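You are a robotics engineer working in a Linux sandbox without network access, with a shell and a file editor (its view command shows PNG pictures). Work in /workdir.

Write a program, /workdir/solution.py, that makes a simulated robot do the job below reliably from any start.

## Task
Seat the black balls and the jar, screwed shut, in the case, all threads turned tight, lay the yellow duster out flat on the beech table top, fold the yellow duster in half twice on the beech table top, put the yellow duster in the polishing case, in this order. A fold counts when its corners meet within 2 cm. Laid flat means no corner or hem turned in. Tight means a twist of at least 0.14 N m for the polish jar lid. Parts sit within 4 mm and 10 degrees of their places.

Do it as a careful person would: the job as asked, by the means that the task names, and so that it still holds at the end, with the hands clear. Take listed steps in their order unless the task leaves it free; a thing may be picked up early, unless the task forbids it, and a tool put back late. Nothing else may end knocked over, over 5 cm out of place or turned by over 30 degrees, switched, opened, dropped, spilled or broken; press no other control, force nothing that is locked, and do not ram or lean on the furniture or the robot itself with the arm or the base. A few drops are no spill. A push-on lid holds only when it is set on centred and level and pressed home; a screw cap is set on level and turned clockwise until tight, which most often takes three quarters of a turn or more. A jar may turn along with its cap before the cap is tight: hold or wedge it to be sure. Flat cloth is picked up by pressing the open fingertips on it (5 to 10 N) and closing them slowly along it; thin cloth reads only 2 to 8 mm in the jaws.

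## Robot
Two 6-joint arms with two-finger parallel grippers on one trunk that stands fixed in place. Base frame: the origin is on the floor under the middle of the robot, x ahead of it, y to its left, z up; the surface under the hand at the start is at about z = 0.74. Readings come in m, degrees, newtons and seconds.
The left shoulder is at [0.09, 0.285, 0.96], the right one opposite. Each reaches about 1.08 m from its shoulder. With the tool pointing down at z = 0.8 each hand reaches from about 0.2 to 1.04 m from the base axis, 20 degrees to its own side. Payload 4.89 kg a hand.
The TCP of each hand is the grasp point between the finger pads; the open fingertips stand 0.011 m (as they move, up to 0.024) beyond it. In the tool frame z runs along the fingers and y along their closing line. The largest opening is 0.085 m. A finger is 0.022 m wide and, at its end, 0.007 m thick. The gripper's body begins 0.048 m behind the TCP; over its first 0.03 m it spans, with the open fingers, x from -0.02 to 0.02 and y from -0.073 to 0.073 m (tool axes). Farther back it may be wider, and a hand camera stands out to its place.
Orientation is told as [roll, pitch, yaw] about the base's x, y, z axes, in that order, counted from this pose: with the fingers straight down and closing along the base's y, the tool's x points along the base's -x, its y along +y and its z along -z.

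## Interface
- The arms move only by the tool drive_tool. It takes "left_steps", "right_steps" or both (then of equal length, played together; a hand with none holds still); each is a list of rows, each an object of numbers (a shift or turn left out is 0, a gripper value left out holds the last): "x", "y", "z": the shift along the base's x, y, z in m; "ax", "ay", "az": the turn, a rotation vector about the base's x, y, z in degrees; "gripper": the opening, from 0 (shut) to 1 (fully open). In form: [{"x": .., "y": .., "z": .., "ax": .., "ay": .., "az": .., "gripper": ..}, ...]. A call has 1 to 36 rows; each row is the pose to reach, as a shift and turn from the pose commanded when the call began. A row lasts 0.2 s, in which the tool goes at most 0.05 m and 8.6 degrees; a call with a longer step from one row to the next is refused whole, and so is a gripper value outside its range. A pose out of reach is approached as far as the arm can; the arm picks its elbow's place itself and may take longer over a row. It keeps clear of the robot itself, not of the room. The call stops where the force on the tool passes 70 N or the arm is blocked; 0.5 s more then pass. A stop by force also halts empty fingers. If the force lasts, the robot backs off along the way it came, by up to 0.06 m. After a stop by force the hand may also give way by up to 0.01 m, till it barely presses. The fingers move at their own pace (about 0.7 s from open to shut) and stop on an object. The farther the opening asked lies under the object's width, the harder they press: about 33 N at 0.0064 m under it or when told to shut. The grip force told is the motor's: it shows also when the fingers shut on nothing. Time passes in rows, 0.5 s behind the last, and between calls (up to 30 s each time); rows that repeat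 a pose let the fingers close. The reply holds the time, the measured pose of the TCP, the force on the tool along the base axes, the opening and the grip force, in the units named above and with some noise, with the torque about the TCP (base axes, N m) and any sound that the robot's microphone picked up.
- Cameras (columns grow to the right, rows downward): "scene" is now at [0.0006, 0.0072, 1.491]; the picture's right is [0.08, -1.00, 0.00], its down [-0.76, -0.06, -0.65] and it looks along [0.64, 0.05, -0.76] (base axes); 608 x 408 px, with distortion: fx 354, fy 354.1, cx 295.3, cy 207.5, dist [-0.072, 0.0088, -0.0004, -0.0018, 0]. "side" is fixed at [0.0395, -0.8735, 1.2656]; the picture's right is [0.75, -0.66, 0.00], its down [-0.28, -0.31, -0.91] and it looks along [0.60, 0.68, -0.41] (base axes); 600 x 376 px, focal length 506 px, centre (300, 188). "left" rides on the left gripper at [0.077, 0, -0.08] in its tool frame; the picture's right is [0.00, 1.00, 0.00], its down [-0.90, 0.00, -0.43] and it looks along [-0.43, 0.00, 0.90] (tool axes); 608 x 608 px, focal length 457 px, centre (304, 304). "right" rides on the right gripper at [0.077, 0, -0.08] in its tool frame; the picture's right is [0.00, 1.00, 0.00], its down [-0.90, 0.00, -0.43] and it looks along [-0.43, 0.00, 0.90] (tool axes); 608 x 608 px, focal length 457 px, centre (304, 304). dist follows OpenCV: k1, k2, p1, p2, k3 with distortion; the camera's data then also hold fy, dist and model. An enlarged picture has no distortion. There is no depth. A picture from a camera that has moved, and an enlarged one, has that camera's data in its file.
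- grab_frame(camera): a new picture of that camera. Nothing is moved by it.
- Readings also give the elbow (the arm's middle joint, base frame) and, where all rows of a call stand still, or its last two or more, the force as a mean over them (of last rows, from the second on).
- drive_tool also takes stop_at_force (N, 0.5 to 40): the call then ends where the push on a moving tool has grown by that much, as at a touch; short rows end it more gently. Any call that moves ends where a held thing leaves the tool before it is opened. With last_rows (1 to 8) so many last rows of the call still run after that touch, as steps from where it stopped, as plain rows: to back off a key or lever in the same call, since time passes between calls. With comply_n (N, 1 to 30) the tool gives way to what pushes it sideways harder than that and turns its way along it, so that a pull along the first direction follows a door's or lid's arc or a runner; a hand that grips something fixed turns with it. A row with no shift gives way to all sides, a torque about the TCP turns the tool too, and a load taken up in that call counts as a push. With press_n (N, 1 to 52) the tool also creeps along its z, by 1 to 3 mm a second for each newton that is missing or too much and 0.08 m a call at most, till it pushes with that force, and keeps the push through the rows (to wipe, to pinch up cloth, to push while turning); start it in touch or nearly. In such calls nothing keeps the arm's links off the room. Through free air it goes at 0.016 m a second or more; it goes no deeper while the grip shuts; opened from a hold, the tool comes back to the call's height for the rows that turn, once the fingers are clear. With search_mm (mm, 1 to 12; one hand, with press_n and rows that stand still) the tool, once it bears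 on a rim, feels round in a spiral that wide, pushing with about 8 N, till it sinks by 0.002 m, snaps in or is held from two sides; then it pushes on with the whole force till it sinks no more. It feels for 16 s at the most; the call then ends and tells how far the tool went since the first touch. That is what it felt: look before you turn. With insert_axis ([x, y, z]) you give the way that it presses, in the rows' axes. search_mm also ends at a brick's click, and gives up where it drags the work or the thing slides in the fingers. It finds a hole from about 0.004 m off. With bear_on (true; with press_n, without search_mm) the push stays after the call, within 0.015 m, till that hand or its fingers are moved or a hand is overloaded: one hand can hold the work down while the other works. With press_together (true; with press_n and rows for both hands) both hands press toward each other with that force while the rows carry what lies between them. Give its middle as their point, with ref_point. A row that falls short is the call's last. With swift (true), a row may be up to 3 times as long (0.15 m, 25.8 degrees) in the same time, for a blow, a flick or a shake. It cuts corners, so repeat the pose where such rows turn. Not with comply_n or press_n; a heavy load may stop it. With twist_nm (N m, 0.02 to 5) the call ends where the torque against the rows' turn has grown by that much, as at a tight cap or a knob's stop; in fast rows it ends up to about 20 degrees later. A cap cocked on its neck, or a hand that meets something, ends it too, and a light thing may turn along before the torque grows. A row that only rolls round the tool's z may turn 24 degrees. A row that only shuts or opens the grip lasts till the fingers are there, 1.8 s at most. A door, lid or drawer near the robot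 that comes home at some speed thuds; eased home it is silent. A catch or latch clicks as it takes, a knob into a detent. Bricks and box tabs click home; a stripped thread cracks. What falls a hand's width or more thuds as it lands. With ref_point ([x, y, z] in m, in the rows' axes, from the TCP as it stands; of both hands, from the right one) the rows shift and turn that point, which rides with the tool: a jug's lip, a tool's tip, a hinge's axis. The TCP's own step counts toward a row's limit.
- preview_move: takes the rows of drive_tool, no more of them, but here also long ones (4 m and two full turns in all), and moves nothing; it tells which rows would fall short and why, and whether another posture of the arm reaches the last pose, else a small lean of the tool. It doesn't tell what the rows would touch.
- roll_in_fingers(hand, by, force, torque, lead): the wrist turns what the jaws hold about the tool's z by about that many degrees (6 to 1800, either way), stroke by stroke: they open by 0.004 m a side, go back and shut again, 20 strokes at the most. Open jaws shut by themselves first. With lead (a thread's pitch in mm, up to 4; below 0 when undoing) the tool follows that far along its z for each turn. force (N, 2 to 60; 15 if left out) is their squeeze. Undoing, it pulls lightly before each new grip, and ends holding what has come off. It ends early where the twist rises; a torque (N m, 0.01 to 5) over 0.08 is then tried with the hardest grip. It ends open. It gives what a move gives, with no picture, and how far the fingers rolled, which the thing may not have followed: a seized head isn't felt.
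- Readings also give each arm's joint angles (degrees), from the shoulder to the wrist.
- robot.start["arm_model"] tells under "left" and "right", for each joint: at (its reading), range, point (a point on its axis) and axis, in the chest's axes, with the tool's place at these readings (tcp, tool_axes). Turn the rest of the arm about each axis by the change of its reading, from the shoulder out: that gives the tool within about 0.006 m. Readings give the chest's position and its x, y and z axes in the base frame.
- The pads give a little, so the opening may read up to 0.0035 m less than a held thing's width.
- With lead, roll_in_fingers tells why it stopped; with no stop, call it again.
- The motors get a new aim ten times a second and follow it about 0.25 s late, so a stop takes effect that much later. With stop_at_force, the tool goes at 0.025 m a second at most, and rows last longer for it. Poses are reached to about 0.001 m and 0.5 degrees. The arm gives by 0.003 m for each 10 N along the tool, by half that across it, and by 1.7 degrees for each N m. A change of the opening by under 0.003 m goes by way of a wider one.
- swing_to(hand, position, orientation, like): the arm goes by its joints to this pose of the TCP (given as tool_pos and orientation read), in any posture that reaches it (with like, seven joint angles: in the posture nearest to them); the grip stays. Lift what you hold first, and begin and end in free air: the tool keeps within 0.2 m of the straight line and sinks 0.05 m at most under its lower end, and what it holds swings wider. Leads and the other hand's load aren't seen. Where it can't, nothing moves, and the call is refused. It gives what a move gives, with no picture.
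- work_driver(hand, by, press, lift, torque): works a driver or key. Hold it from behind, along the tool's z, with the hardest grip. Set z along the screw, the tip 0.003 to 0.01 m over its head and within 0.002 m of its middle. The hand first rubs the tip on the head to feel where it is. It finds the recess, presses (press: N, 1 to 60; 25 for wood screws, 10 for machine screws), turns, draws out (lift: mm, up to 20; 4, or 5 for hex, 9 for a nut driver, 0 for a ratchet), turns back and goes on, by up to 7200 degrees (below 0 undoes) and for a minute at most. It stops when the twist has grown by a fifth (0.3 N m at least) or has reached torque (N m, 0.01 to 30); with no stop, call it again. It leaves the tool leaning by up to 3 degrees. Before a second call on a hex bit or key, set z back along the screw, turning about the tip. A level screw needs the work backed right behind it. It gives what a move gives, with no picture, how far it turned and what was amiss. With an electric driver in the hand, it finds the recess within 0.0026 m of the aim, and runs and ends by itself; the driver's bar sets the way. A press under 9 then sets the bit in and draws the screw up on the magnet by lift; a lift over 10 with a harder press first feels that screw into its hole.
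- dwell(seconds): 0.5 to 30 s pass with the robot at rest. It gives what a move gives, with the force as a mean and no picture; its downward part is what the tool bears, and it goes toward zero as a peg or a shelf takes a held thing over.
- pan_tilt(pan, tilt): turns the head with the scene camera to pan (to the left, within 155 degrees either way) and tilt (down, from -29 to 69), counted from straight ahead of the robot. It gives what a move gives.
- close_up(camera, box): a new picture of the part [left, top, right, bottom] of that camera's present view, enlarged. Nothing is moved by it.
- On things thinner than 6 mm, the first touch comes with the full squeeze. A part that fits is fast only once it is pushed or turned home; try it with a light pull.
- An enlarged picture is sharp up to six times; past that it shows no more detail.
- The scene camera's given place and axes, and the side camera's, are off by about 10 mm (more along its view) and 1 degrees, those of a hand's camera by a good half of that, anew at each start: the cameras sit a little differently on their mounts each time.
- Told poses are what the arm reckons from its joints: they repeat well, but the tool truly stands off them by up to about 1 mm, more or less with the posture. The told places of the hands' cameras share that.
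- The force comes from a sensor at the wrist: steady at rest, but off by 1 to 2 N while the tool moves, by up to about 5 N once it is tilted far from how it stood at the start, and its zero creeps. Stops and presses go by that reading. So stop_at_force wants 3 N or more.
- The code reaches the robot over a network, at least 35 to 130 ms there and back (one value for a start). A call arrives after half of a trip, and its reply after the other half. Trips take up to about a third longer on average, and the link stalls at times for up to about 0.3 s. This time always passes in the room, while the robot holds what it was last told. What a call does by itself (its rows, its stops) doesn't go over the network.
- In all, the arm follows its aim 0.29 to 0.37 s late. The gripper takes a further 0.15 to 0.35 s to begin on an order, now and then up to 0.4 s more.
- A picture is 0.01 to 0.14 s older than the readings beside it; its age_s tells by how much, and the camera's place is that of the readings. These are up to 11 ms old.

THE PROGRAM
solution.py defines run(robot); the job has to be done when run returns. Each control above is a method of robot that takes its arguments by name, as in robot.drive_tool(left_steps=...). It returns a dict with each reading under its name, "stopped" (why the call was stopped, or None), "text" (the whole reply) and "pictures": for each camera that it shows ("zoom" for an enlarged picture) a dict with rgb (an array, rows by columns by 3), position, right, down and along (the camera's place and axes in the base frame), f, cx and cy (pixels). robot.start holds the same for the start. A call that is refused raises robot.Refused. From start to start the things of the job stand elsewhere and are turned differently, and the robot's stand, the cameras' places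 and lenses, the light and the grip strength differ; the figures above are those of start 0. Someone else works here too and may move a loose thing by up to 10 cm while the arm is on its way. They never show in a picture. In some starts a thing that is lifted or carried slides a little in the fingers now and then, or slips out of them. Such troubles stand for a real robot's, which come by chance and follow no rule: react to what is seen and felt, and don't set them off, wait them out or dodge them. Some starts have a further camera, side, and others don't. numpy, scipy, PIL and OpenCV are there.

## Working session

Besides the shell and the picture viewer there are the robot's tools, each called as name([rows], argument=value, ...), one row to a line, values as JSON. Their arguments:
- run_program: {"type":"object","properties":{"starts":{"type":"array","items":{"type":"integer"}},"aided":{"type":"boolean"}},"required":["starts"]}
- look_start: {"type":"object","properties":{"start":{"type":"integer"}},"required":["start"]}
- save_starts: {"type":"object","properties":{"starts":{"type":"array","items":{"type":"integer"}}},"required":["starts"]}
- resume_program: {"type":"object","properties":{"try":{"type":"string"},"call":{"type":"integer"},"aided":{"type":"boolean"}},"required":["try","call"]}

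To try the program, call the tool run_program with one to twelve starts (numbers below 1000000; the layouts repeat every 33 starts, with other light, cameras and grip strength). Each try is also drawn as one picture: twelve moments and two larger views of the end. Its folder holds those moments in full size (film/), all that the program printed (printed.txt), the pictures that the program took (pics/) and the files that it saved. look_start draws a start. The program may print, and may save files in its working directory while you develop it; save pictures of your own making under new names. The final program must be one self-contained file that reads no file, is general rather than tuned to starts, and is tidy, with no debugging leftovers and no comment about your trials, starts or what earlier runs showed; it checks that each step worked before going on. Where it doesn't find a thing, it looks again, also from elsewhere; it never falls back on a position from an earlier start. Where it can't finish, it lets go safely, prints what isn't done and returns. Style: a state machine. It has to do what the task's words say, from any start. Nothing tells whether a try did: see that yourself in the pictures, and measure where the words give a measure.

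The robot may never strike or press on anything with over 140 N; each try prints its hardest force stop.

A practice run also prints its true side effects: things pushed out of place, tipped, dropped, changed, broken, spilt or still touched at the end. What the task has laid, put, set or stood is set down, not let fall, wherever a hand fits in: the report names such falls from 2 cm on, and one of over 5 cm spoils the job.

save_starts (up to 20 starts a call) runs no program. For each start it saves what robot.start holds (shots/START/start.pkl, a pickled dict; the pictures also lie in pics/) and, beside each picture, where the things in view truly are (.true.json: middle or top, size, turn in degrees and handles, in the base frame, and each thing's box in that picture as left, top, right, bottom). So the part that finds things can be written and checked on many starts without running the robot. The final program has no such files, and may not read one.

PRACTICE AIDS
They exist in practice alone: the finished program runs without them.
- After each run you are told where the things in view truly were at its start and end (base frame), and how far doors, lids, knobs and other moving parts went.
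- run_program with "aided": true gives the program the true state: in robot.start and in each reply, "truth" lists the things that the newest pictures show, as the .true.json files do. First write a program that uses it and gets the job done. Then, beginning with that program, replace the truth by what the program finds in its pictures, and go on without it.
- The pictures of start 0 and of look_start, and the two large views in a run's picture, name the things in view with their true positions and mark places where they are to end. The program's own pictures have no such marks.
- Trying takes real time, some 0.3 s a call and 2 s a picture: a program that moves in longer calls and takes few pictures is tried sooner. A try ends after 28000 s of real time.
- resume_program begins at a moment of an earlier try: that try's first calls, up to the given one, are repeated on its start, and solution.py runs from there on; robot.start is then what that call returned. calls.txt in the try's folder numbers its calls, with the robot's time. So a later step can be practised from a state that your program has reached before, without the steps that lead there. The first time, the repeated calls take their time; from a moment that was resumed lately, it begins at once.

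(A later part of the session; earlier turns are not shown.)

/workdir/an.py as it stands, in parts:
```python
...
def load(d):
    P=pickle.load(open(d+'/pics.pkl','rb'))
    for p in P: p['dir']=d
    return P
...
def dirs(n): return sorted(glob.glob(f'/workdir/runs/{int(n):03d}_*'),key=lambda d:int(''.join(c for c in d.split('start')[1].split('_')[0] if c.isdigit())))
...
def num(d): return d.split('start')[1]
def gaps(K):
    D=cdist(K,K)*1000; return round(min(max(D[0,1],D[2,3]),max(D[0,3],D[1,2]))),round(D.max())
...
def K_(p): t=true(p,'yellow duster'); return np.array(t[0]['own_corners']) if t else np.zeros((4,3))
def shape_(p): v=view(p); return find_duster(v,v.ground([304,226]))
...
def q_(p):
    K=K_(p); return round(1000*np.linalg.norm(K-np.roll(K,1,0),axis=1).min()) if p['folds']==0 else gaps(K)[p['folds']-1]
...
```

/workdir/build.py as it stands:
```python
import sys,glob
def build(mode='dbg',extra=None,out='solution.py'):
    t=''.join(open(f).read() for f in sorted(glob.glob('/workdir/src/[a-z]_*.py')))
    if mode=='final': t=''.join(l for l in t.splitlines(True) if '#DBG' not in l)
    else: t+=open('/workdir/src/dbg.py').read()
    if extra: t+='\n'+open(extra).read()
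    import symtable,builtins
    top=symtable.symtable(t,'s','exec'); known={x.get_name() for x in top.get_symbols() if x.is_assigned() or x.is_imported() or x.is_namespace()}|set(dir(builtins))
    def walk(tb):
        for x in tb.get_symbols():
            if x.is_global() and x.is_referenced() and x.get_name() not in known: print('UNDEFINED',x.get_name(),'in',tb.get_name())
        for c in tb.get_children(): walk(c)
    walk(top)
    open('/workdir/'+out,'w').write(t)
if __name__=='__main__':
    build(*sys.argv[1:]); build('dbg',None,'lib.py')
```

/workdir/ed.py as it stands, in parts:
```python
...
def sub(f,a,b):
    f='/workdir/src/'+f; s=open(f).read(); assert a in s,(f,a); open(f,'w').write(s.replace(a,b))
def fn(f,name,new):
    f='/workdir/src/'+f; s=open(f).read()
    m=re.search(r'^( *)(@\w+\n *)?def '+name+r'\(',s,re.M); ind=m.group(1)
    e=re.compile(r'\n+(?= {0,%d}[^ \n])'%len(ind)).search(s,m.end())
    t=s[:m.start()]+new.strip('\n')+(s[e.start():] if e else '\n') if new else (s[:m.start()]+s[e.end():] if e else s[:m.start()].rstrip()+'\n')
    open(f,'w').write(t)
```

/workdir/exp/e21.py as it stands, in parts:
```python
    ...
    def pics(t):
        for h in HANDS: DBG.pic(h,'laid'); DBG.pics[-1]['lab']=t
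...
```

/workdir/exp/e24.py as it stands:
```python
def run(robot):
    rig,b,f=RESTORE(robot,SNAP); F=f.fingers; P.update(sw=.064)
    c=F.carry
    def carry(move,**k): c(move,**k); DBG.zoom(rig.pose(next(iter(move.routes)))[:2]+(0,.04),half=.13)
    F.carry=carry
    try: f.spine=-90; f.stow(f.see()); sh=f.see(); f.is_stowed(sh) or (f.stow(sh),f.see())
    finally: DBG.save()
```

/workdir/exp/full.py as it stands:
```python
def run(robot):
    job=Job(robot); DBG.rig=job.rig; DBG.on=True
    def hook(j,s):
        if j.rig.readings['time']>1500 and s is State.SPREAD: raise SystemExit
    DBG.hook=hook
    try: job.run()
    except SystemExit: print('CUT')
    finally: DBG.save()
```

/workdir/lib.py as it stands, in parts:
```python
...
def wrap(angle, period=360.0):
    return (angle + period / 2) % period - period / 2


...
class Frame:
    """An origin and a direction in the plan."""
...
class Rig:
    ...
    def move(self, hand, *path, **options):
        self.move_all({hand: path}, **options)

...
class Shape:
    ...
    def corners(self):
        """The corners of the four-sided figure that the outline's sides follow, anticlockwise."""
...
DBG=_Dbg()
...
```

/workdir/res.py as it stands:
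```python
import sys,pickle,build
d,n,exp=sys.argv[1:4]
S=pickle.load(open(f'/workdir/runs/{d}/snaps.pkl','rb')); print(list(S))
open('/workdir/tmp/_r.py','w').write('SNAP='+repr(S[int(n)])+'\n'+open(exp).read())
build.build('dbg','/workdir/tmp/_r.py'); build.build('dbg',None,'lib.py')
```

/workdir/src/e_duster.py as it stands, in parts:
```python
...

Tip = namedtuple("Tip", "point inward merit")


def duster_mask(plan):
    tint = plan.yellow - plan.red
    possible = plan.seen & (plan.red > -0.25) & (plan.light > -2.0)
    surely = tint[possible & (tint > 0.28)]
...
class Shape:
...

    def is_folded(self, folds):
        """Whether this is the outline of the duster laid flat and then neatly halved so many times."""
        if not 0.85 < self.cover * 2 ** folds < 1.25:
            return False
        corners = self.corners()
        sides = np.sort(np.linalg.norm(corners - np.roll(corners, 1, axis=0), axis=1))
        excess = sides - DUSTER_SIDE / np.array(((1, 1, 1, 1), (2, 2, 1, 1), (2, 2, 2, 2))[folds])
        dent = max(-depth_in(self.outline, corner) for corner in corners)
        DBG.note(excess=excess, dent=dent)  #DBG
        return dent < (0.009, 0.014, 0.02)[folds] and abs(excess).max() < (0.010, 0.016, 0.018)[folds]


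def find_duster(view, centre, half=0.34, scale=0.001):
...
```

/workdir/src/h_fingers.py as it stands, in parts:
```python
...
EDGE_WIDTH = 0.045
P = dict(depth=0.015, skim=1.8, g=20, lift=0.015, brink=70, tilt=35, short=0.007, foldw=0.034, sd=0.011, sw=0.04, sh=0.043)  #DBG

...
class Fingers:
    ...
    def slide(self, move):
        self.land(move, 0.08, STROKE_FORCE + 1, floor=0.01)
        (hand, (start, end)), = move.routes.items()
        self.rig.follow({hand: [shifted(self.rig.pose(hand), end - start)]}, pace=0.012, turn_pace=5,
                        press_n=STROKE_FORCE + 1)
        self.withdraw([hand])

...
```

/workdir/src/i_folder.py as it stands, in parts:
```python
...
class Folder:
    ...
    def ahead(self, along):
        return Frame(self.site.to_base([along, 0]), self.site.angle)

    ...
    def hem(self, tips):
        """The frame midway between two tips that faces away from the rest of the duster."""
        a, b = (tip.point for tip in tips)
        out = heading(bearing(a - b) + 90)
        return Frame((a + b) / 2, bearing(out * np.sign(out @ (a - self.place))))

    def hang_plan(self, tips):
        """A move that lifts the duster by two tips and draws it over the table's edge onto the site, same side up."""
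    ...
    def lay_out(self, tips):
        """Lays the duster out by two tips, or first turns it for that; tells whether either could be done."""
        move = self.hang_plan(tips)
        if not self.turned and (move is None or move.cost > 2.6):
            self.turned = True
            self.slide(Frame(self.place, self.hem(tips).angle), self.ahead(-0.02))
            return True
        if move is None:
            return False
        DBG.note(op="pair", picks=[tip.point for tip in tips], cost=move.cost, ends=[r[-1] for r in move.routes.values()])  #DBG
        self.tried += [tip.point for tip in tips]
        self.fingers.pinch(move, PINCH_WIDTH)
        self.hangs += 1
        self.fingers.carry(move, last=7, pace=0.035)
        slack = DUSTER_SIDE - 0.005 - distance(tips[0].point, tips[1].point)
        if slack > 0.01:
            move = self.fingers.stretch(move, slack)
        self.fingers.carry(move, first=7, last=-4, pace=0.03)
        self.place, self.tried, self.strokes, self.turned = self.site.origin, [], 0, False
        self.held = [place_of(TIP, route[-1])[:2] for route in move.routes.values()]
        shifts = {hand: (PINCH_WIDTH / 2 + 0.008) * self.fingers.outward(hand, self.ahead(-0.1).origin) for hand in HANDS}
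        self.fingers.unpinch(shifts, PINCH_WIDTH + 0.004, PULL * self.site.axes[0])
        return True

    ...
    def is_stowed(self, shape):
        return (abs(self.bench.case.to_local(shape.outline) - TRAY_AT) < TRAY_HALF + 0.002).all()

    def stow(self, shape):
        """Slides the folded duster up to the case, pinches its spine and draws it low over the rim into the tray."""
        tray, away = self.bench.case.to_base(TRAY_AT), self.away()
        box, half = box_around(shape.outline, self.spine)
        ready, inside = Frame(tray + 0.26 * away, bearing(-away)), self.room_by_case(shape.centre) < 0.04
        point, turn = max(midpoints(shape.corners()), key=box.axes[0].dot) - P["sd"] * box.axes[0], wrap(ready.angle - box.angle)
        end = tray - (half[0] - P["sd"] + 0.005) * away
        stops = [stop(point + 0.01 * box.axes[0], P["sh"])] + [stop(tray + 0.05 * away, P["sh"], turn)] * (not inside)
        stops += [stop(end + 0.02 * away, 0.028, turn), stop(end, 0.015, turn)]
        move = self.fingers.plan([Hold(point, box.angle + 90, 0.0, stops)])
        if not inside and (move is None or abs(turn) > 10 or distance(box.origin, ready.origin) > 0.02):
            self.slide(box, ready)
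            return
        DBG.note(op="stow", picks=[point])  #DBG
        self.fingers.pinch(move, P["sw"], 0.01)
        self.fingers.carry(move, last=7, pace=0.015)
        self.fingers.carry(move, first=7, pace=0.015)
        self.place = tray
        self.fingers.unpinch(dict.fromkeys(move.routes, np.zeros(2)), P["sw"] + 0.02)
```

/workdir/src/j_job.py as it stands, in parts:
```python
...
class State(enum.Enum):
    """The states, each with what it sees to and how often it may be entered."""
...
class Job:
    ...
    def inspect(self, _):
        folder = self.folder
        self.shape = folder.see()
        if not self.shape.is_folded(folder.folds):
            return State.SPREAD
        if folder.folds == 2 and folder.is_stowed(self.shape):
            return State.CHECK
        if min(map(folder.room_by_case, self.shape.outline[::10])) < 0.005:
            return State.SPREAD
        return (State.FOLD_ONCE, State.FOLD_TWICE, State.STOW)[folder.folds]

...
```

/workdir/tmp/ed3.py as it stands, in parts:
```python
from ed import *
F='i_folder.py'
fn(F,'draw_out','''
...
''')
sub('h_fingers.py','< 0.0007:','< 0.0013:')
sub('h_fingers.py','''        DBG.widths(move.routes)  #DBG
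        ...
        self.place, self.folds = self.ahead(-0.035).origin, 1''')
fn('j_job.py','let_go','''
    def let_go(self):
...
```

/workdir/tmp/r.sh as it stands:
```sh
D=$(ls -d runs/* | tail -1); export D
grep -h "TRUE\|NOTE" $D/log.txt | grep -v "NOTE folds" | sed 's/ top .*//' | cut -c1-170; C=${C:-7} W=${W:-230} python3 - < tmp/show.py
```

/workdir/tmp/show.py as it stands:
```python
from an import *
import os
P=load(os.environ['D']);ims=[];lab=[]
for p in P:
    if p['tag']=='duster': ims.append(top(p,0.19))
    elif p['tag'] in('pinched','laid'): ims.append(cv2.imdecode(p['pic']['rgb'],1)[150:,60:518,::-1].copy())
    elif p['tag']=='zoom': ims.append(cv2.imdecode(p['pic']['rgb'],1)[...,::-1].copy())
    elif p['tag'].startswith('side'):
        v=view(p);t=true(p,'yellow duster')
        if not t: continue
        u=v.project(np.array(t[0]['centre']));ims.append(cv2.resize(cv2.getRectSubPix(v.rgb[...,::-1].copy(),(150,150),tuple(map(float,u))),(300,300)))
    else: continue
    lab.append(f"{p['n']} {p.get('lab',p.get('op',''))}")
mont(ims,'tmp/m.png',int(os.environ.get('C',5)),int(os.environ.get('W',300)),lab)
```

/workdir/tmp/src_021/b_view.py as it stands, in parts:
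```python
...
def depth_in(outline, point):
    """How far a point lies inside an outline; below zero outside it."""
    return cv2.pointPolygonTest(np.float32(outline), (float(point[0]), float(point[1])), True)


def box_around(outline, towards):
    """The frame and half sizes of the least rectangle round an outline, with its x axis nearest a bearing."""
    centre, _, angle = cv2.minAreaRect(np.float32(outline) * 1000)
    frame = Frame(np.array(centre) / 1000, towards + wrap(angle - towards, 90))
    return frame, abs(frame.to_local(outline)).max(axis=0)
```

resume_program(try="036_start78", call=259, aided=true)

```text
start 78: the program ran to its end; ended at 585 s after 25 calls; force stops 0; side effects: none; picture: runs/041_start78/film.png
truly, at the start (base frame, m): polish jar middle [0.708, -0.464, 0.763], turned -115.0 degrees; black ball middle [0.599, -0.207, 0.746], turned -95.0 degrees; black ball middle [0.578, -0.326, 0.751], turned -79.0 degrees; polish jar lid middle [0.672, -0.104, 0.746], turned -151.0 degrees; yellow duster middle [0.776, 0.351, 0.762], its own corners [[0.786, 0.357, 0.74], [0.767, 0.25, 0.742], [0.723, 0.362, 0.765], [0.825, 0.466, 0.741]], 23% lying open; beech table top top [0.793, 0.03, 0.74], turned 90.0 degrees; polishing case top [0.729, -0.285, 0.745], turned -90.0 degrees; ball rest middle [0.571, -0.306, 0.744], turned 23.0 degrees; polishing case middle [0.763, -0.285, 0.75], turned -90.0 degrees
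truly, at the end (base frame, m): polish jar middle [0.856, -0.285, 0.767], turned -92.0 degrees; black ball middle [0.599, -0.207, 0.746], turned -95.0 degrees; black ball middle [0.578, -0.326, 0.751], turned -79.0 degrees; polish jar lid middle [0.856, -0.285, 0.788], turned 105.0 degrees; yellow duster middle [0.735, -0.29, 0.747], its own corners [[0.814, -0.228, 0.746], [0.807, -0.236, 0.758], [0.81, -0.223, 0.754], [0.813, -0.228, 0.747]], 26% lying open; beech table top top [0.793, 0.03, 0.74], turned 90.0 degrees; polishing case top [0.73, -0.285, 0.745], turned -90.0 degrees; polishing case middle [0.764, -0.285, 0.75], turned -90.0 degrees
```

```bash
cd /workdir && C=5 W=270 bash tmp/r.sh; cp tmp/m.png tmp/m1.png; sed -i 's/P.update()/P.update(sw=.064)/' exp/e24.py; python3 res.py 036_start78 76 exp/e24.py
```

```text
#3 t545.5 TRUE seen [[0.806, 0.065, 0.741], [0.802, 0.058, 0.755], [0.799, 0.066, 0.75], [0.806, 0.059, 0.742]] open 0.2500
#3 t545.5 NOTE op stow picks [[0.7307, -0.0706]]
#9 t560.5 NOTE widths 0.0017
#10 t564.2 NOTE widths 0.0017
#12 t564.2 TRUE zoom  [[0.81, -0.114, 0.741], [0.798, -0.123, 0.749], [0.805, -0.108, 0.748], [0.81, -0.116, 0.741]] open 0.2400
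#14 t567.5 TRUE zoom  [[0.814, -0.227, 0.746], [0.804, -0.238, 0.758], [0.809, -0.222, 0.754], [0.813, -0.227, 0.747]] open 0.2500
#24 t585.2 TRUE seen [[0.814, -0.228, 0.746], [0.807, -0.236, 0.758], [0.81, -0.223, 0.754], [0.813, -0.228, 0.747]] open 0.2600
[3, 22, 38, 53, 66, 76, 102]
```

resume_program(try="036_start78", call=259, aided=true)

```text
start 78: the program ran to its end; ended at 592 s after 28 calls; force stops 0; side effects: none; picture: runs/042_start78/film.png
truly, at the start (base frame, m): polish jar middle [0.708, -0.464, 0.763], turned -115.0 degrees; black ball middle [0.599, -0.207, 0.746], turned -95.0 degrees; black ball middle [0.578, -0.326, 0.751], turned -79.0 degrees; polish jar lid middle [0.672, -0.104, 0.746], turned -151.0 degrees; yellow duster middle [0.776, 0.351, 0.762], its own corners [[0.786, 0.357, 0.74], [0.767, 0.25, 0.742], [0.723, 0.362, 0.765], [0.825, 0.466, 0.741]], 23% lying open; beech table top top [0.793, 0.03, 0.74], turned 90.0 degrees; polishing case top [0.729, -0.285, 0.745], turned -90.0 degrees; ball rest middle [0.571, -0.306, 0.744], turned 23.0 degrees; polishing case middle [0.763, -0.285, 0.75], turned -90.0 degrees
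truly, at the end (base frame, m): polish jar middle [0.856, -0.285, 0.767], turned -92.0 degrees; black ball middle [0.599, -0.207, 0.746], turned -95.0 degrees; black ball middle [0.578, -0.326, 0.751], turned -79.0 degrees; polish jar lid middle [0.856, -0.285, 0.788], turned 105.0 degrees; yellow duster middle [0.737, -0.292, 0.748], its own corners [[0.809, -0.225, 0.746], [0.804, -0.231, 0.759], [0.805, -0.219, 0.754], [0.81, -0.226, 0.746]], 27% lying open; beech table top top [0.793, 0.03, 0.74], turned 90.0 degrees; polishing case top [0.73, -0.285, 0.745], turned -90.0 degrees; polishing case middle [0.764, -0.285, 0.75], turned -90.0 degrees
```

```bash
cd /workdir && C=5 W=270 bash tmp/r.sh; python3 -c "
import cv2,numpy as np
cv2.imwrite('tmp/m.png',np.vstack([cv2.imread('tmp/m1.png'),cv2.imread('tmp/m.png')]))"
```

```text
#3 t545.5 TRUE seen [[0.806, 0.065, 0.741], [0.802, 0.058, 0.755], [0.799, 0.066, 0.75], [0.806, 0.059, 0.742]] open 0.2500
#3 t545.5 NOTE op stow picks [[0.7307, -0.0706]]
#9 t566.8 NOTE widths 0.0067
#10 t570.5 NOTE widths 0.0067
#12 t570.5 TRUE zoom  [[0.804, -0.118, 0.741], [0.799, -0.125, 0.749], [0.799, -0.113, 0.749], [0.804, -0.121, 0.741]] open 0.1900
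#14 t573.7 TRUE zoom  [[0.81, -0.232, 0.746], [0.806, -0.242, 0.758], [0.808, -0.227, 0.753], [0.811, -0.233, 0.746]] open 0.2200
#27 t591.8 TRUE seen [[0.809, -0.225, 0.746], [0.804, -0.231, 0.759], [0.805, -0.219, 0.754], [0.81, -0.226, 0.746]] open 0.2700
```

View /workdir/tmp/m.png

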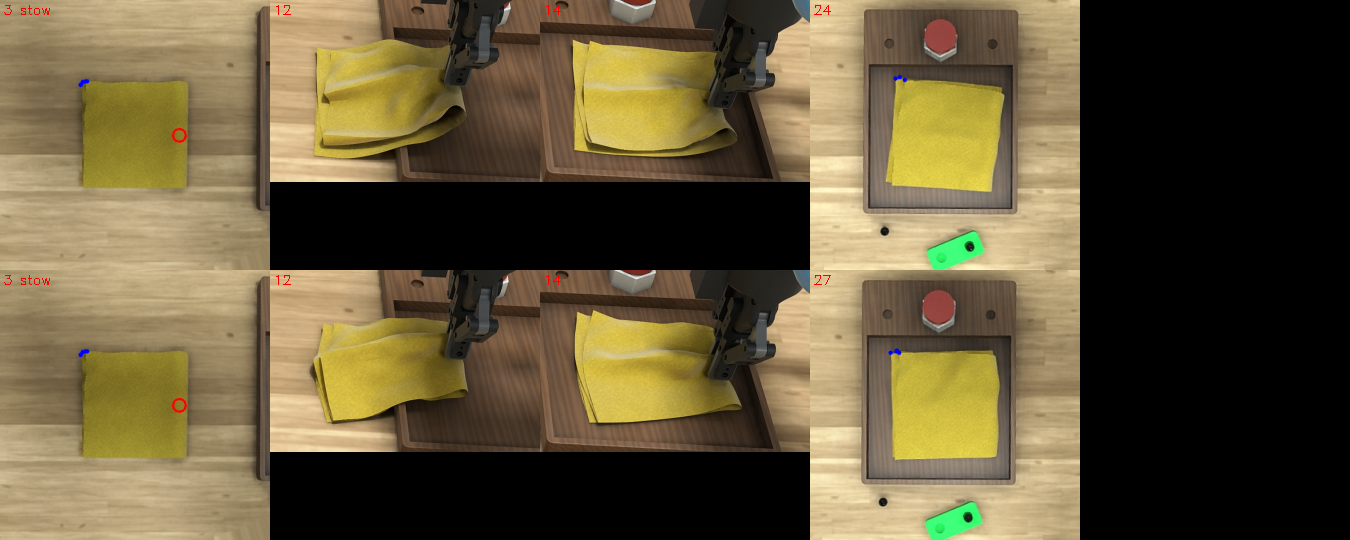

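```bash
cd /workdir && cat > tmp/c4.py <<'E'
from an import *
import os
for n in eval(os.environ['N']):
  for d in dirs(n):
    if not os.path.exists(d+'/pics.pkl'): continue
    for p in load(d):
        if p['tag']=='duster' and p['folds'] and p['truth']:
            s=shape_(p); C=s.corners(); K=K_(p)
            S=np.sort(np.linalg.norm(C-np.roll(C,1,0),axis=1)); _,half=box_around(s.outline,0.)
            print(n,num(d),p['n'],'F',p['folds'],p.get('op','-'),'gap',q_(p),'xy',gaps(K[:,:2])[p['folds']-1],'sides',np.round(S*1000).astype(int),'box',np.sort(np.round(half*2000).astype(int)),'dent',round(1000*max(-depth_in(s.outline,c) for c in C)),'cov %.3f'%s.cover)
E
N=30,35,36,37,41,42 python3 - < tmp/c4.py; cat src/b_view.py | sed -n 1,133p
```

```text
30 43 246 F 1 slide gap 11 xy 8 sides [146 148 294 298] box [148 302] dent 6 cov 0.504
30 43 255 F 1 single gap 14 xy 6 sides [144 149 268 273] box [148 286] dent 5 cov 0.460
30 43 461 F 1 single gap 49 xy 48 sides [144 156 296 311] box [159 318] dent 15 cov 0.526
30 46 233 F 1 slide gap 16 xy 7 sides [141 145 289 298] box [147 301] dent 3 cov 0.490
30 46 249 F 1 fold2 gap 24 xy 9 sides [139 147 289 300] box [147 302] dent 4 cov 0.490
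30 46 262 F 2 slide gap 29 xy 21 sides [144 144 149 149] box [149 151] dent 3 cov 0.250
30 46 277 F 2 slide gap 21 xy 11 sides [144 145 147 150] box [149 150] dent 3 cov 0.250
30 46 289 F 2 stow gap 22 xy 10 sides [143 145 147 152] box [149 151] dent 4 cov 0.250
30 46 318 F 2 - gap 36 xy 32 sides [145 153 154 163] box [153 162] dent 7 cov 0.272
30 47 302 F 1 slide gap 9 xy 5 sides [144 147 292 301] box [150 300] dent 4 cov 0.502
30 47 312 F 1 fold2 gap 8 xy 4 sides [143 148 277 290] box [149 291] dent 9 cov 0.478
30 47 325 F 2 single gap 191 xy 190 sides [153 155 158 225] box [161 226] dent 12 cov 0.315
30 51 373 F 1 slide gap 25 xy 16 sides [144 146 298 299] box [148 304] dent 11 cov 0.503
30 51 389 F 1 fold2 gap 27 xy 7 sides [146 147 283 294] box [148 296] dent 4 cov 0.492
30 51 402 F 2 single gap 125 xy 125 sides [140 146 165 177] box [167 176] dent 19 cov 0.278
30 53 329 F 1 slide gap 12 xy 12 sides [143 149 294 298] box [149 300] dent 5 cov 0.502
30 53 339 F 1 fold2 gap 12 xy 12 sides [143 149 284 298] box [148 299] dent 7 cov 0.492
30 53 352 F 2 slide gap 21 xy 20 sides [144 147 148 153] box [150 153] dent 4 cov 0.255
30 53 367 F 2 stow gap 20 xy 19 sides [146 147 148 150] box [150 152] dent 3 cov 0.254
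30 53 397 F 2 - gap 19 xy 17 sides [139 140 150 154] box [149 153] dent 5 cov 0.245
30 56 304 F 1 slide gap 27 xy 27 sides [144 145 293 295] box [147 300] dent 7 cov 0.493
30 56 320 F 1 fold2 gap 26 xy 26 sides [142 145 287 290] box [147 295] dent 7 cov 0.480
30 56 333 F 2 slide gap 33 xy 27 sides [144 145 146 146] box [147 150] dent 7 cov 0.246
30 56 348 F 2 stow gap 31 xy 26 sides [145 145 147 148] box [147 150] dent 3 cov 0.249
30 56 378 F 2 - gap 28 xy 23 sides [139 141 148 151] box [148 152] dent 5 cov 0.243
30 69 507 F 1 slide gap 8 xy 7 sides [147 150 295 300] box [151 301] dent 4 cov 0.515
30 69 517 F 1 single gap 8 xy 7 sides [147 148 270 281] box [149 284] dent 7 cov 0.472
30 71 356 F 1 single gap 38 xy 38 sides [147 150 307 308] box [156 320] dent 15 cov 0.528
35 78 37 F 1 slide gap 29 xy 29 sides [150 165 299 300] box [162 306] dent 7 cov 0.545
35 78 52 F 1 fold2 gap 29 xy 28 sides [150 164 275 298] box [161 298] dent 9 cov 0.519
35 78 65 F 2 slide gap 27 xy 25 sides [145 149 156 159] box [149 162] dent 2 cov 0.269
35 78 75 F 2 stow gap 30 xy 30 sides [146 147 152 163] box [148 165] dent 4 cov 0.269
35 78 95 F 2 - gap 29 xy 28 sides [148 151 154 160] box [153 162] dent 8 cov 0.272
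36 78 38 F 1 slide gap 7 xy 7 sides [147 148 297 297] box [149 299] dent 4 cov 0.510
36 78 53 F 1 fold2 gap 7 xy 7 sides [145 148 287 289] box [149 293] dent 7 cov 0.491
36 78 66 F 2 slide gap 17 xy 10 sides [147 147 148 150] box [149 152] dent 3 cov 0.255
36 78 76 F 2 stow gap 16 xy 10 sides [146 148 148 150] box [149 151] dent 2 cov 0.256
36 78 102 F 2 - gap 28 xy 28 sides [145 146 154 158] box [156 160] dent 6 cov 0.263
37 78 3 F 2 stow gap 16 xy 10 sides [146 148 148 150] box [149 151] dent 3 cov 0.256
37 78 41 F 2 - gap 33 xy 32 sides [145 147 154 164] box [156 163] dent 7 cov 0.268
41 78 3 F 2 stow gap 16 xy 10 sides [146 148 148 150] box [149 151] dent 2 cov 0.256
41 78 24 F 2 - gap 16 xy 13 sides [146 149 151 153] box [153 154] dent 6 cov 0.261
42 78 3 F 2 stow gap 16 xy 10 sides [146 148 148 150] box [149 151] dent 2 cov 0.256
42 78 27 F 2 - gap 15 xy 12 sides [147 150 150 151] box [152 153] dent 9 cov 0.259

# ---------------------------------------------------------------- pictures

class View:
    """A picture with the place and lens of its camera."""

    def __init__(self, picture, position=None, axes=None):
        self.picture, self.rgb = picture, picture["rgb"]
        self.position = np.array(picture["position"]) if position is None else position
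        self.axes = np.c_[picture["right"], picture["down"], picture["along"]] if axes is None else axes
        self.focal = np.array([picture["f"], picture.get("fy", picture["f"])])
        self.centre = np.array([picture["cx"], picture["cy"]]) - 0.5
        self.radial = np.array(picture.get("dist", (0.0, 0.0)))[:2]

    @classmethod
    def of_hand(cls, picture, pose, mount):
        axes = tool_axes(pose) @ CAMERA_AXES @ Rotation.from_rotvec(mount[3:]).as_matrix()
        return cls(picture, place_of(CAMERA_PLACE + mount[:3], pose), axes)

    def bulge(self, rays):
        square = np.minimum((rays ** 2).sum(axis=-1, keepdims=True), 2.0)
        return 1 + self.radial[0] * square + self.radial[1] * square ** 2

    def project(self, points):
        local = (points - self.position) @ self.axes
        rays = local[..., :2] / np.maximum(local[..., 2:], 1e-3)
        return (rays * self.bulge(rays) * self.focal + self.centre).astype(np.float32)

    def ground(self, pixels, height=0.0):
        """Where the rays through these pixels come to a height over the table."""
        seen = rays = (np.asarray(pixels, float) - self.centre) / self.focal
        for _ in range(4):
            rays = seen / self.bulge(rays)
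        rays = rays @ self.axes.T[:2] + self.axes[:, 2]
        return self.position[:2] + rays[..., :2] * (TABLE_Z + height - self.position[2]) / rays[..., 2:]

    def shows(self, points):
        pixels = self.project(points)
        return ((pixels >= 0) & (pixels <= np.array(self.rgb.shape[1::-1]) - 1)).all(axis=-1)

    def sample(self, points):
        """The picture's green at a list of points in space."""
        return ndimage.map_coordinates(self.rgb[..., 1], self.project(points).T[::-1], order=1, output=np.float32)


class Plan:
    """A view redrawn to scale as seen from above, with its colours told relative to the table's wood."""

    def __init__(self, view, centre, half, scale, height=0.0):
        self.view, self.scale, self.corner = view, scale, np.asarray(centre)[:2] - half
        steps = np.arange(int(2 * half / scale))
        self.points = self.to_base(np.stack(np.meshgrid(steps, steps), axis=-1))
        pixels = view.project(above(self.points, height))
        self.seen = ((pixels >= 0) & (pixels <= np.array(view.rgb.shape[1::-1]) - 1)).all(axis=-1)
        self.rgb = cv2.remap(view.rgb, pixels, None, cv2.INTER_LINEAR, borderMode=cv2.BORDER_REPLICATE)
        self.light, self.red, self.yellow = np.moveaxis(tones(self.rgb) - wood_tone(view.rgb), -1, 0)

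    def to_base(self, cells):
        return self.corner + np.asarray(cells) * self.scale

    def to_cells(self, points):
        return np.round((np.asarray(points)[..., :2] - self.corner) / self.scale).astype(np.int32)

    def inside(self, polygon):
        return cv2.fillPoly(np.zeros(self.seen.shape, np.uint8), [self.to_cells(polygon)], 1) > 0

    def at(self, image, points):
        cells = np.clip(self.to_cells(points), 0, len(image) - 1)
        return image[cells[..., 1], cells[..., 0]]

    def disc(self, size):
        cells = int(size / self.scale) // 2 * 2 + 1
        return cv2.getStructuringElement(cv2.MORPH_ELLIPSE, (cells, cells))

    def blobs(self, mask, speck=0.0, crack=0.0):
        """The outlines of a mask's patches, largest first, with cracks closed and specks left out."""
        mask = cv2.morphologyEx(mask.astype(np.uint8), cv2.MORPH_CLOSE, self.disc(crack))
        mask = cv2.morphologyEx(mask, cv2.MORPH_OPEN, self.disc(speck))
        contours = cv2.findContours(mask, cv2.RETR_EXTERNAL, cv2.CHAIN_APPROX_NONE)[0]
        outlines = [self.to_base(contour[:, 0]) for contour in contours if cv2.contourArea(contour) > 0]
        return sorted(outlines, key=area, reverse=True)

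    def wood(self):
        return self.seen & (self.light > -0.6) & (abs(self.red) < 0.13) & (abs(self.yellow - 0.02) < 0.22)


def tones(rgb):
    """Logarithms of green, of red over green and of green over blue."""
    red, green, blue = np.moveaxis(np.log(cv2.GaussianBlur(rgb.astype(np.float32), (0, 0), 0.8) + 8), -1, 0)
    return np.stack([green, red - green, green - blue], axis=-1)


def wood_tone(rgb):
    """The tones of the light, warm wood in a picture, whatever the camera's exposure and cast."""
    values = tones(rgb)[::3, ::3].reshape(-1, 3)
    light, red, yellow = values.T
    warm = values[(red > 0.02) & (red < 0.42) & (yellow > 0.17) & (yellow < 0.68) & (yellow > red) & (light > 4.4)]
    if len(warm) < 50:
        return np.array([5.15, 0.21, 0.37], np.float32)
    return np.median(warm[warm[:, 0] > np.percentile(warm[:, 0], 95) - 0.4], axis=0)


def area(outline):
    return cv2.contourArea(np.float32(outline))


def centroid(outline):
    moments = cv2.moments(np.float32(outline) * 1000)
    return np.array([moments["m10"], moments["m01"]]) / moments["m00"] / 1000


def resampled(outline, step):
    closed = np.vstack([outline, outline[:1]])
    run = np.r_[0, np.cumsum(np.linalg.norm(np.diff(closed, axis=0), axis=1))]
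    marks = np.arange(0, run[-1], step)
    return np.c_[np.interp(marks, run, closed[:, 0]), np.interp(marks, run, closed[:, 1])]


def hull(points):
    return cv2.convexHull(np.float32(points))[:, 0].astype(float)


def depth_in(outline, point):
    """How far a point lies inside an outline; below zero outside it."""
    return cv2.pointPolygonTest(np.float32(outline), (float(point[0]), float(point[1])), True)


def box_around(outline, towards):
    """The frame and half sizes of the least rectangle round an outline, with its x axis nearest a bearing."""
    centre, _, angle = cv2.minAreaRect(np.float32(outline) * 1000)
    frame = Frame(np.array(centre) / 1000, towards + wrap(angle - towards, 90))
    return frame, abs(frame.to_local(outline)).max(axis=0)
```

```bash
cd /workdir && cat > tmp/x.py <<'E'
from ed import *
sub('h_fingers.py','sw=0.04,','sw=0.065,')
sub('i_folder.py','P["sw"] + 0.02)','P["sw"] + 0.012)')
sub('i_folder.py','tray + 0.26 * away','tray + 0.23 * away')
sub('i_folder.py','(half[0] - P["sd"] + 0.005)','(half[0] - P["sd"])')
fn('e_duster.py','is_folded','''
    def is_folded(self, folds):
        """Whether this is the outline of the duster laid flat and then neatly halved so many times."""
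        if not 0.85 < self.cover * 2 ** folds < 1.2:
            return False
        corners = self.corners()
        sides = np.sort(np.linalg.norm(corners - np.roll(corners, 1, axis=0), axis=1))
        dent = max(-depth_in(self.outline, corner) for corner in corners)
        DBG.note(sides=sides, dent=dent)  #DBG
        least, most, deepest = NEAT[folds]
        return dent < deepest and (sides[::2] > least).all() and (sides[1::2] < most).all()
''')
sub('e_duster.py','Tip = namedtuple("Tip", "point inward merit")\n','''Tip = namedtuple("Tip", "point inward merit")
# For no, one and two folds: the least and the most for the short and the long sides, and the deepest dent at a corner.
NEAT = (((0.284, 0.284), (0.304, 0.304), 0.009),
        ((0.138, 0.255), (0.153, 0.305), 0.012),
        ((0.137, 0.137), (0.156, 0.156), 0.014))
''')
sub('j_job.py','''        if folder.folds == 2 and folder.is_stowed(self.shape):
            return State.CHECK
''','''        if folder.folds == 2:
            return State.CHECK if folder.is_stowed(self.shape) else State.STOW
''')
sub('j_job.py','return (State.FOLD_ONCE, State.FOLD_TWICE, State.STOW)[folder.folds]','return State.FOLD_TWICE if folder.folds else State.FOLD_ONCE')
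sub('i_folder.py','''        move = self.hang_plan(tips)
        if not self.turned and (move is None or move.cost > 2.6):
            self.turned = True
            self.slide(Frame(self.place, self.hem(tips).angle), self.ahead(-0.02))
''','''        move, facing = self.hang_plan(tips), self.hem(tips).angle
        if not self.turned and (move is None or move.cost > 2.6 and abs(wrap(facing - self.site.angle)) > 30):
            self.turned = True
            self.slide(Frame(self.place, facing), self.ahead(-0.02))
''')
E
python3 - < tmp/x.py; python3 build.py dbg exp/full.py; cat tmp/d.py; python3 - < tmp/d.py 2>&1 | cut -c1-200 | tail -30
```

```text
from an import *
from mock import Mock
import time,lib
for s in (0,31,10,17,23,13,20,6,3):
    k=lib._K[s]; ang=-45*(s==10); tb=Frame(k[2:],ang); cs=tb.to_base([-.03,-.315])
    rig=Rig(Mock(s));b=Bench(rig);f=Folder(b);b.table=tb;b.half=np.array([.287,.595]);b.case=Frame(cs,ang);rig.facing=ang
    f.site=f.choose_site();f.place=f.site.origin;C=f.site.to_base(rectangle(.146));o=[s,tb.to_local(f.site.origin).round(2),f.site.angle-ang]; f.held=[]
    T=[Tip(c,unit(f.place-c),1) for c in C]
    for nm,i,j in(('L',0,1),('R',2,3),('F',3,0),('N',1,2)):
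        t=time.time(); m=f.hang_plan([T[i],T[j]]); o.append(nm+(':%.1f'%m.cost+str([(round(wrap(r[-1][3]+90-f.site.angle,180)),round(np.linalg.norm(r[-1][4:]))) for r in m.routes.values()]).replace(' ','') if m else '-')+'(%.0fs)'%(time.time()-t))
    def do(g,C):
        DBG.seen={}; f.place=C.mean(0)
        try: g(Shape(resampled(C,.001)))
        except Setback as e: o.append(str(e))
        o.append('%s:%.1f'%(DBG.seen.get('op'),DBG.seen.get('cost') or 0)); return DBG.seen.get('op')
    do(f.spread,C); do(f.spread,Frame(k[:2],20).to_base(rectangle(.06)))
    do(f.fold_once,C); br=f.choose_brink(); m=f.turn_over_plan(br,.265); o+=[tb.to_local(br.origin).round(2),list(m.routes),round(m.cost,3)]
    while do(f.fold_twice,Frame(f.place,f.site.angle+f.spine).to_base(rectangle(np.array([.073,.146]))))=='slide' and len(o)<24: pass
    while do(f.stow,Frame(f.place,f.spine).to_base(rectangle(.073)))=='slide' and len(o)<26: pass
    print(*o)
0 [-0.09  0.06] 0.0 L:3.3[(25,0),(20,0)](1s) R:1.4[(-20,10),(20,0)](1s) F:0.2[(-20,0),(20,0)](1s) N-(0s) pair:0.2 single:0.0 fold1:0.4 [-0.1  0.6] ['left'] -70 slide:0.0 fold2:0.0 slide:0.0 stow:0.0
31 [-0.09  0.  ] 0.0 L-(1s) R:5.7[(-5,38),(-10,0)](1s) F:2.9[(-20,26),(20,0)](1s) N-(0s) pair:2.9 single:0.6 fold1:2.2 [-0.18  0.6 ] ['left'] -49 slide:0.0 fold2:0.0 slide:0.0 stow:0.0
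10 [-0.04  0.18] 60.0 L-(0s) R-(0s) F:2.3[(-20,0),(20,24)](0s) N-(0s) pair:2.3 single:0.5 fold1:3.1 [-0.29  0.18] ['right'] -70 slide:0.0 fold2:0.0 slide:0.0 stow:0.0
17 [-0.09  0.06] 0.0 L:0.8[(-20,0),(20,0)](1s) R:1.4[(-20,0),(20,10)](1s) F:0.1[(-20,0),(20,0)](0s) N-(0s) pair:0.1 single:0.0 fold1:0.3 [-0.1  0.6] ['left'] -70 slide:0.0 fold2:0.0 slide:0.0 stow:0.0
23 [-0.09  0.06] 0.0 L-(1s) R:1.3[(-20,10),(20,0)](1s) F:0.2[(-20,0),(20,0)](0s) N-(0s) pair:0.2 single:0.1 fold1:0.6 [-0.12  0.6 ] ['left'] -70 slide:0.0 fold2:0.0 slide:0.0 stow:0.0
13 [-0.09  0.12] 0.0 L:5.6[(25,10),(20,20)](2s) R:5.6[(-20,20),(-25,10)](2s) F:0.2[(-20,0),(20,0)](1s) N-(0s) pair:0.2 single:0.5 fold1:1.4 [-0.1  0.6] ['left'] -70 slide:0.0 fold2:0.0 slide:0.0 slide
20 [-0.09  0.  ] 0.0 L-(1s) R:2.8[(-20,10),(5,10)](1s) F:1.2[(-20,10),(20,0)](1s) N-(0s) pair:1.2 single:0.2 fold1:1.6 [-0.18  0.6 ] ['left'] -63 slide:0.0 fold2:0.0 slide:0.0 stow:0.0
6 [-0.09  0.06] 0.0 L:1.2[(-5,0),(20,0)](1s) R:1.5[(-20,0),(20,10)](1s) F:0.1[(-20,0),(20,0)](1s) N-(0s) pair:0.1 single:0.0 fold1:0.3 [-0.1  0.6] ['left'] -70 slide:0.0 fold2:0.0 slide:0.0 stow:0.0
3 [-0.09  0.02] 0.0 L:4.3[(25,0),(20,10)](1s) R:2.6[(-20,10),(5,0)](1s) F:0.2[(-20,0),(20,0)](1s) N-(0s) pair:0.2 single:0.0 fold1:0.8 [-0.1  0.6] ['left'] -70 slide:0.0 fold2:0.0 slide:0.0 stow:0.0
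```

```bash
cd /workdir && sed -i 's/>1500/>1250/' exp/full.py && python3 build.py dbg exp/full.py && cp -r src old/src_2330
```

```text
(no output)
```

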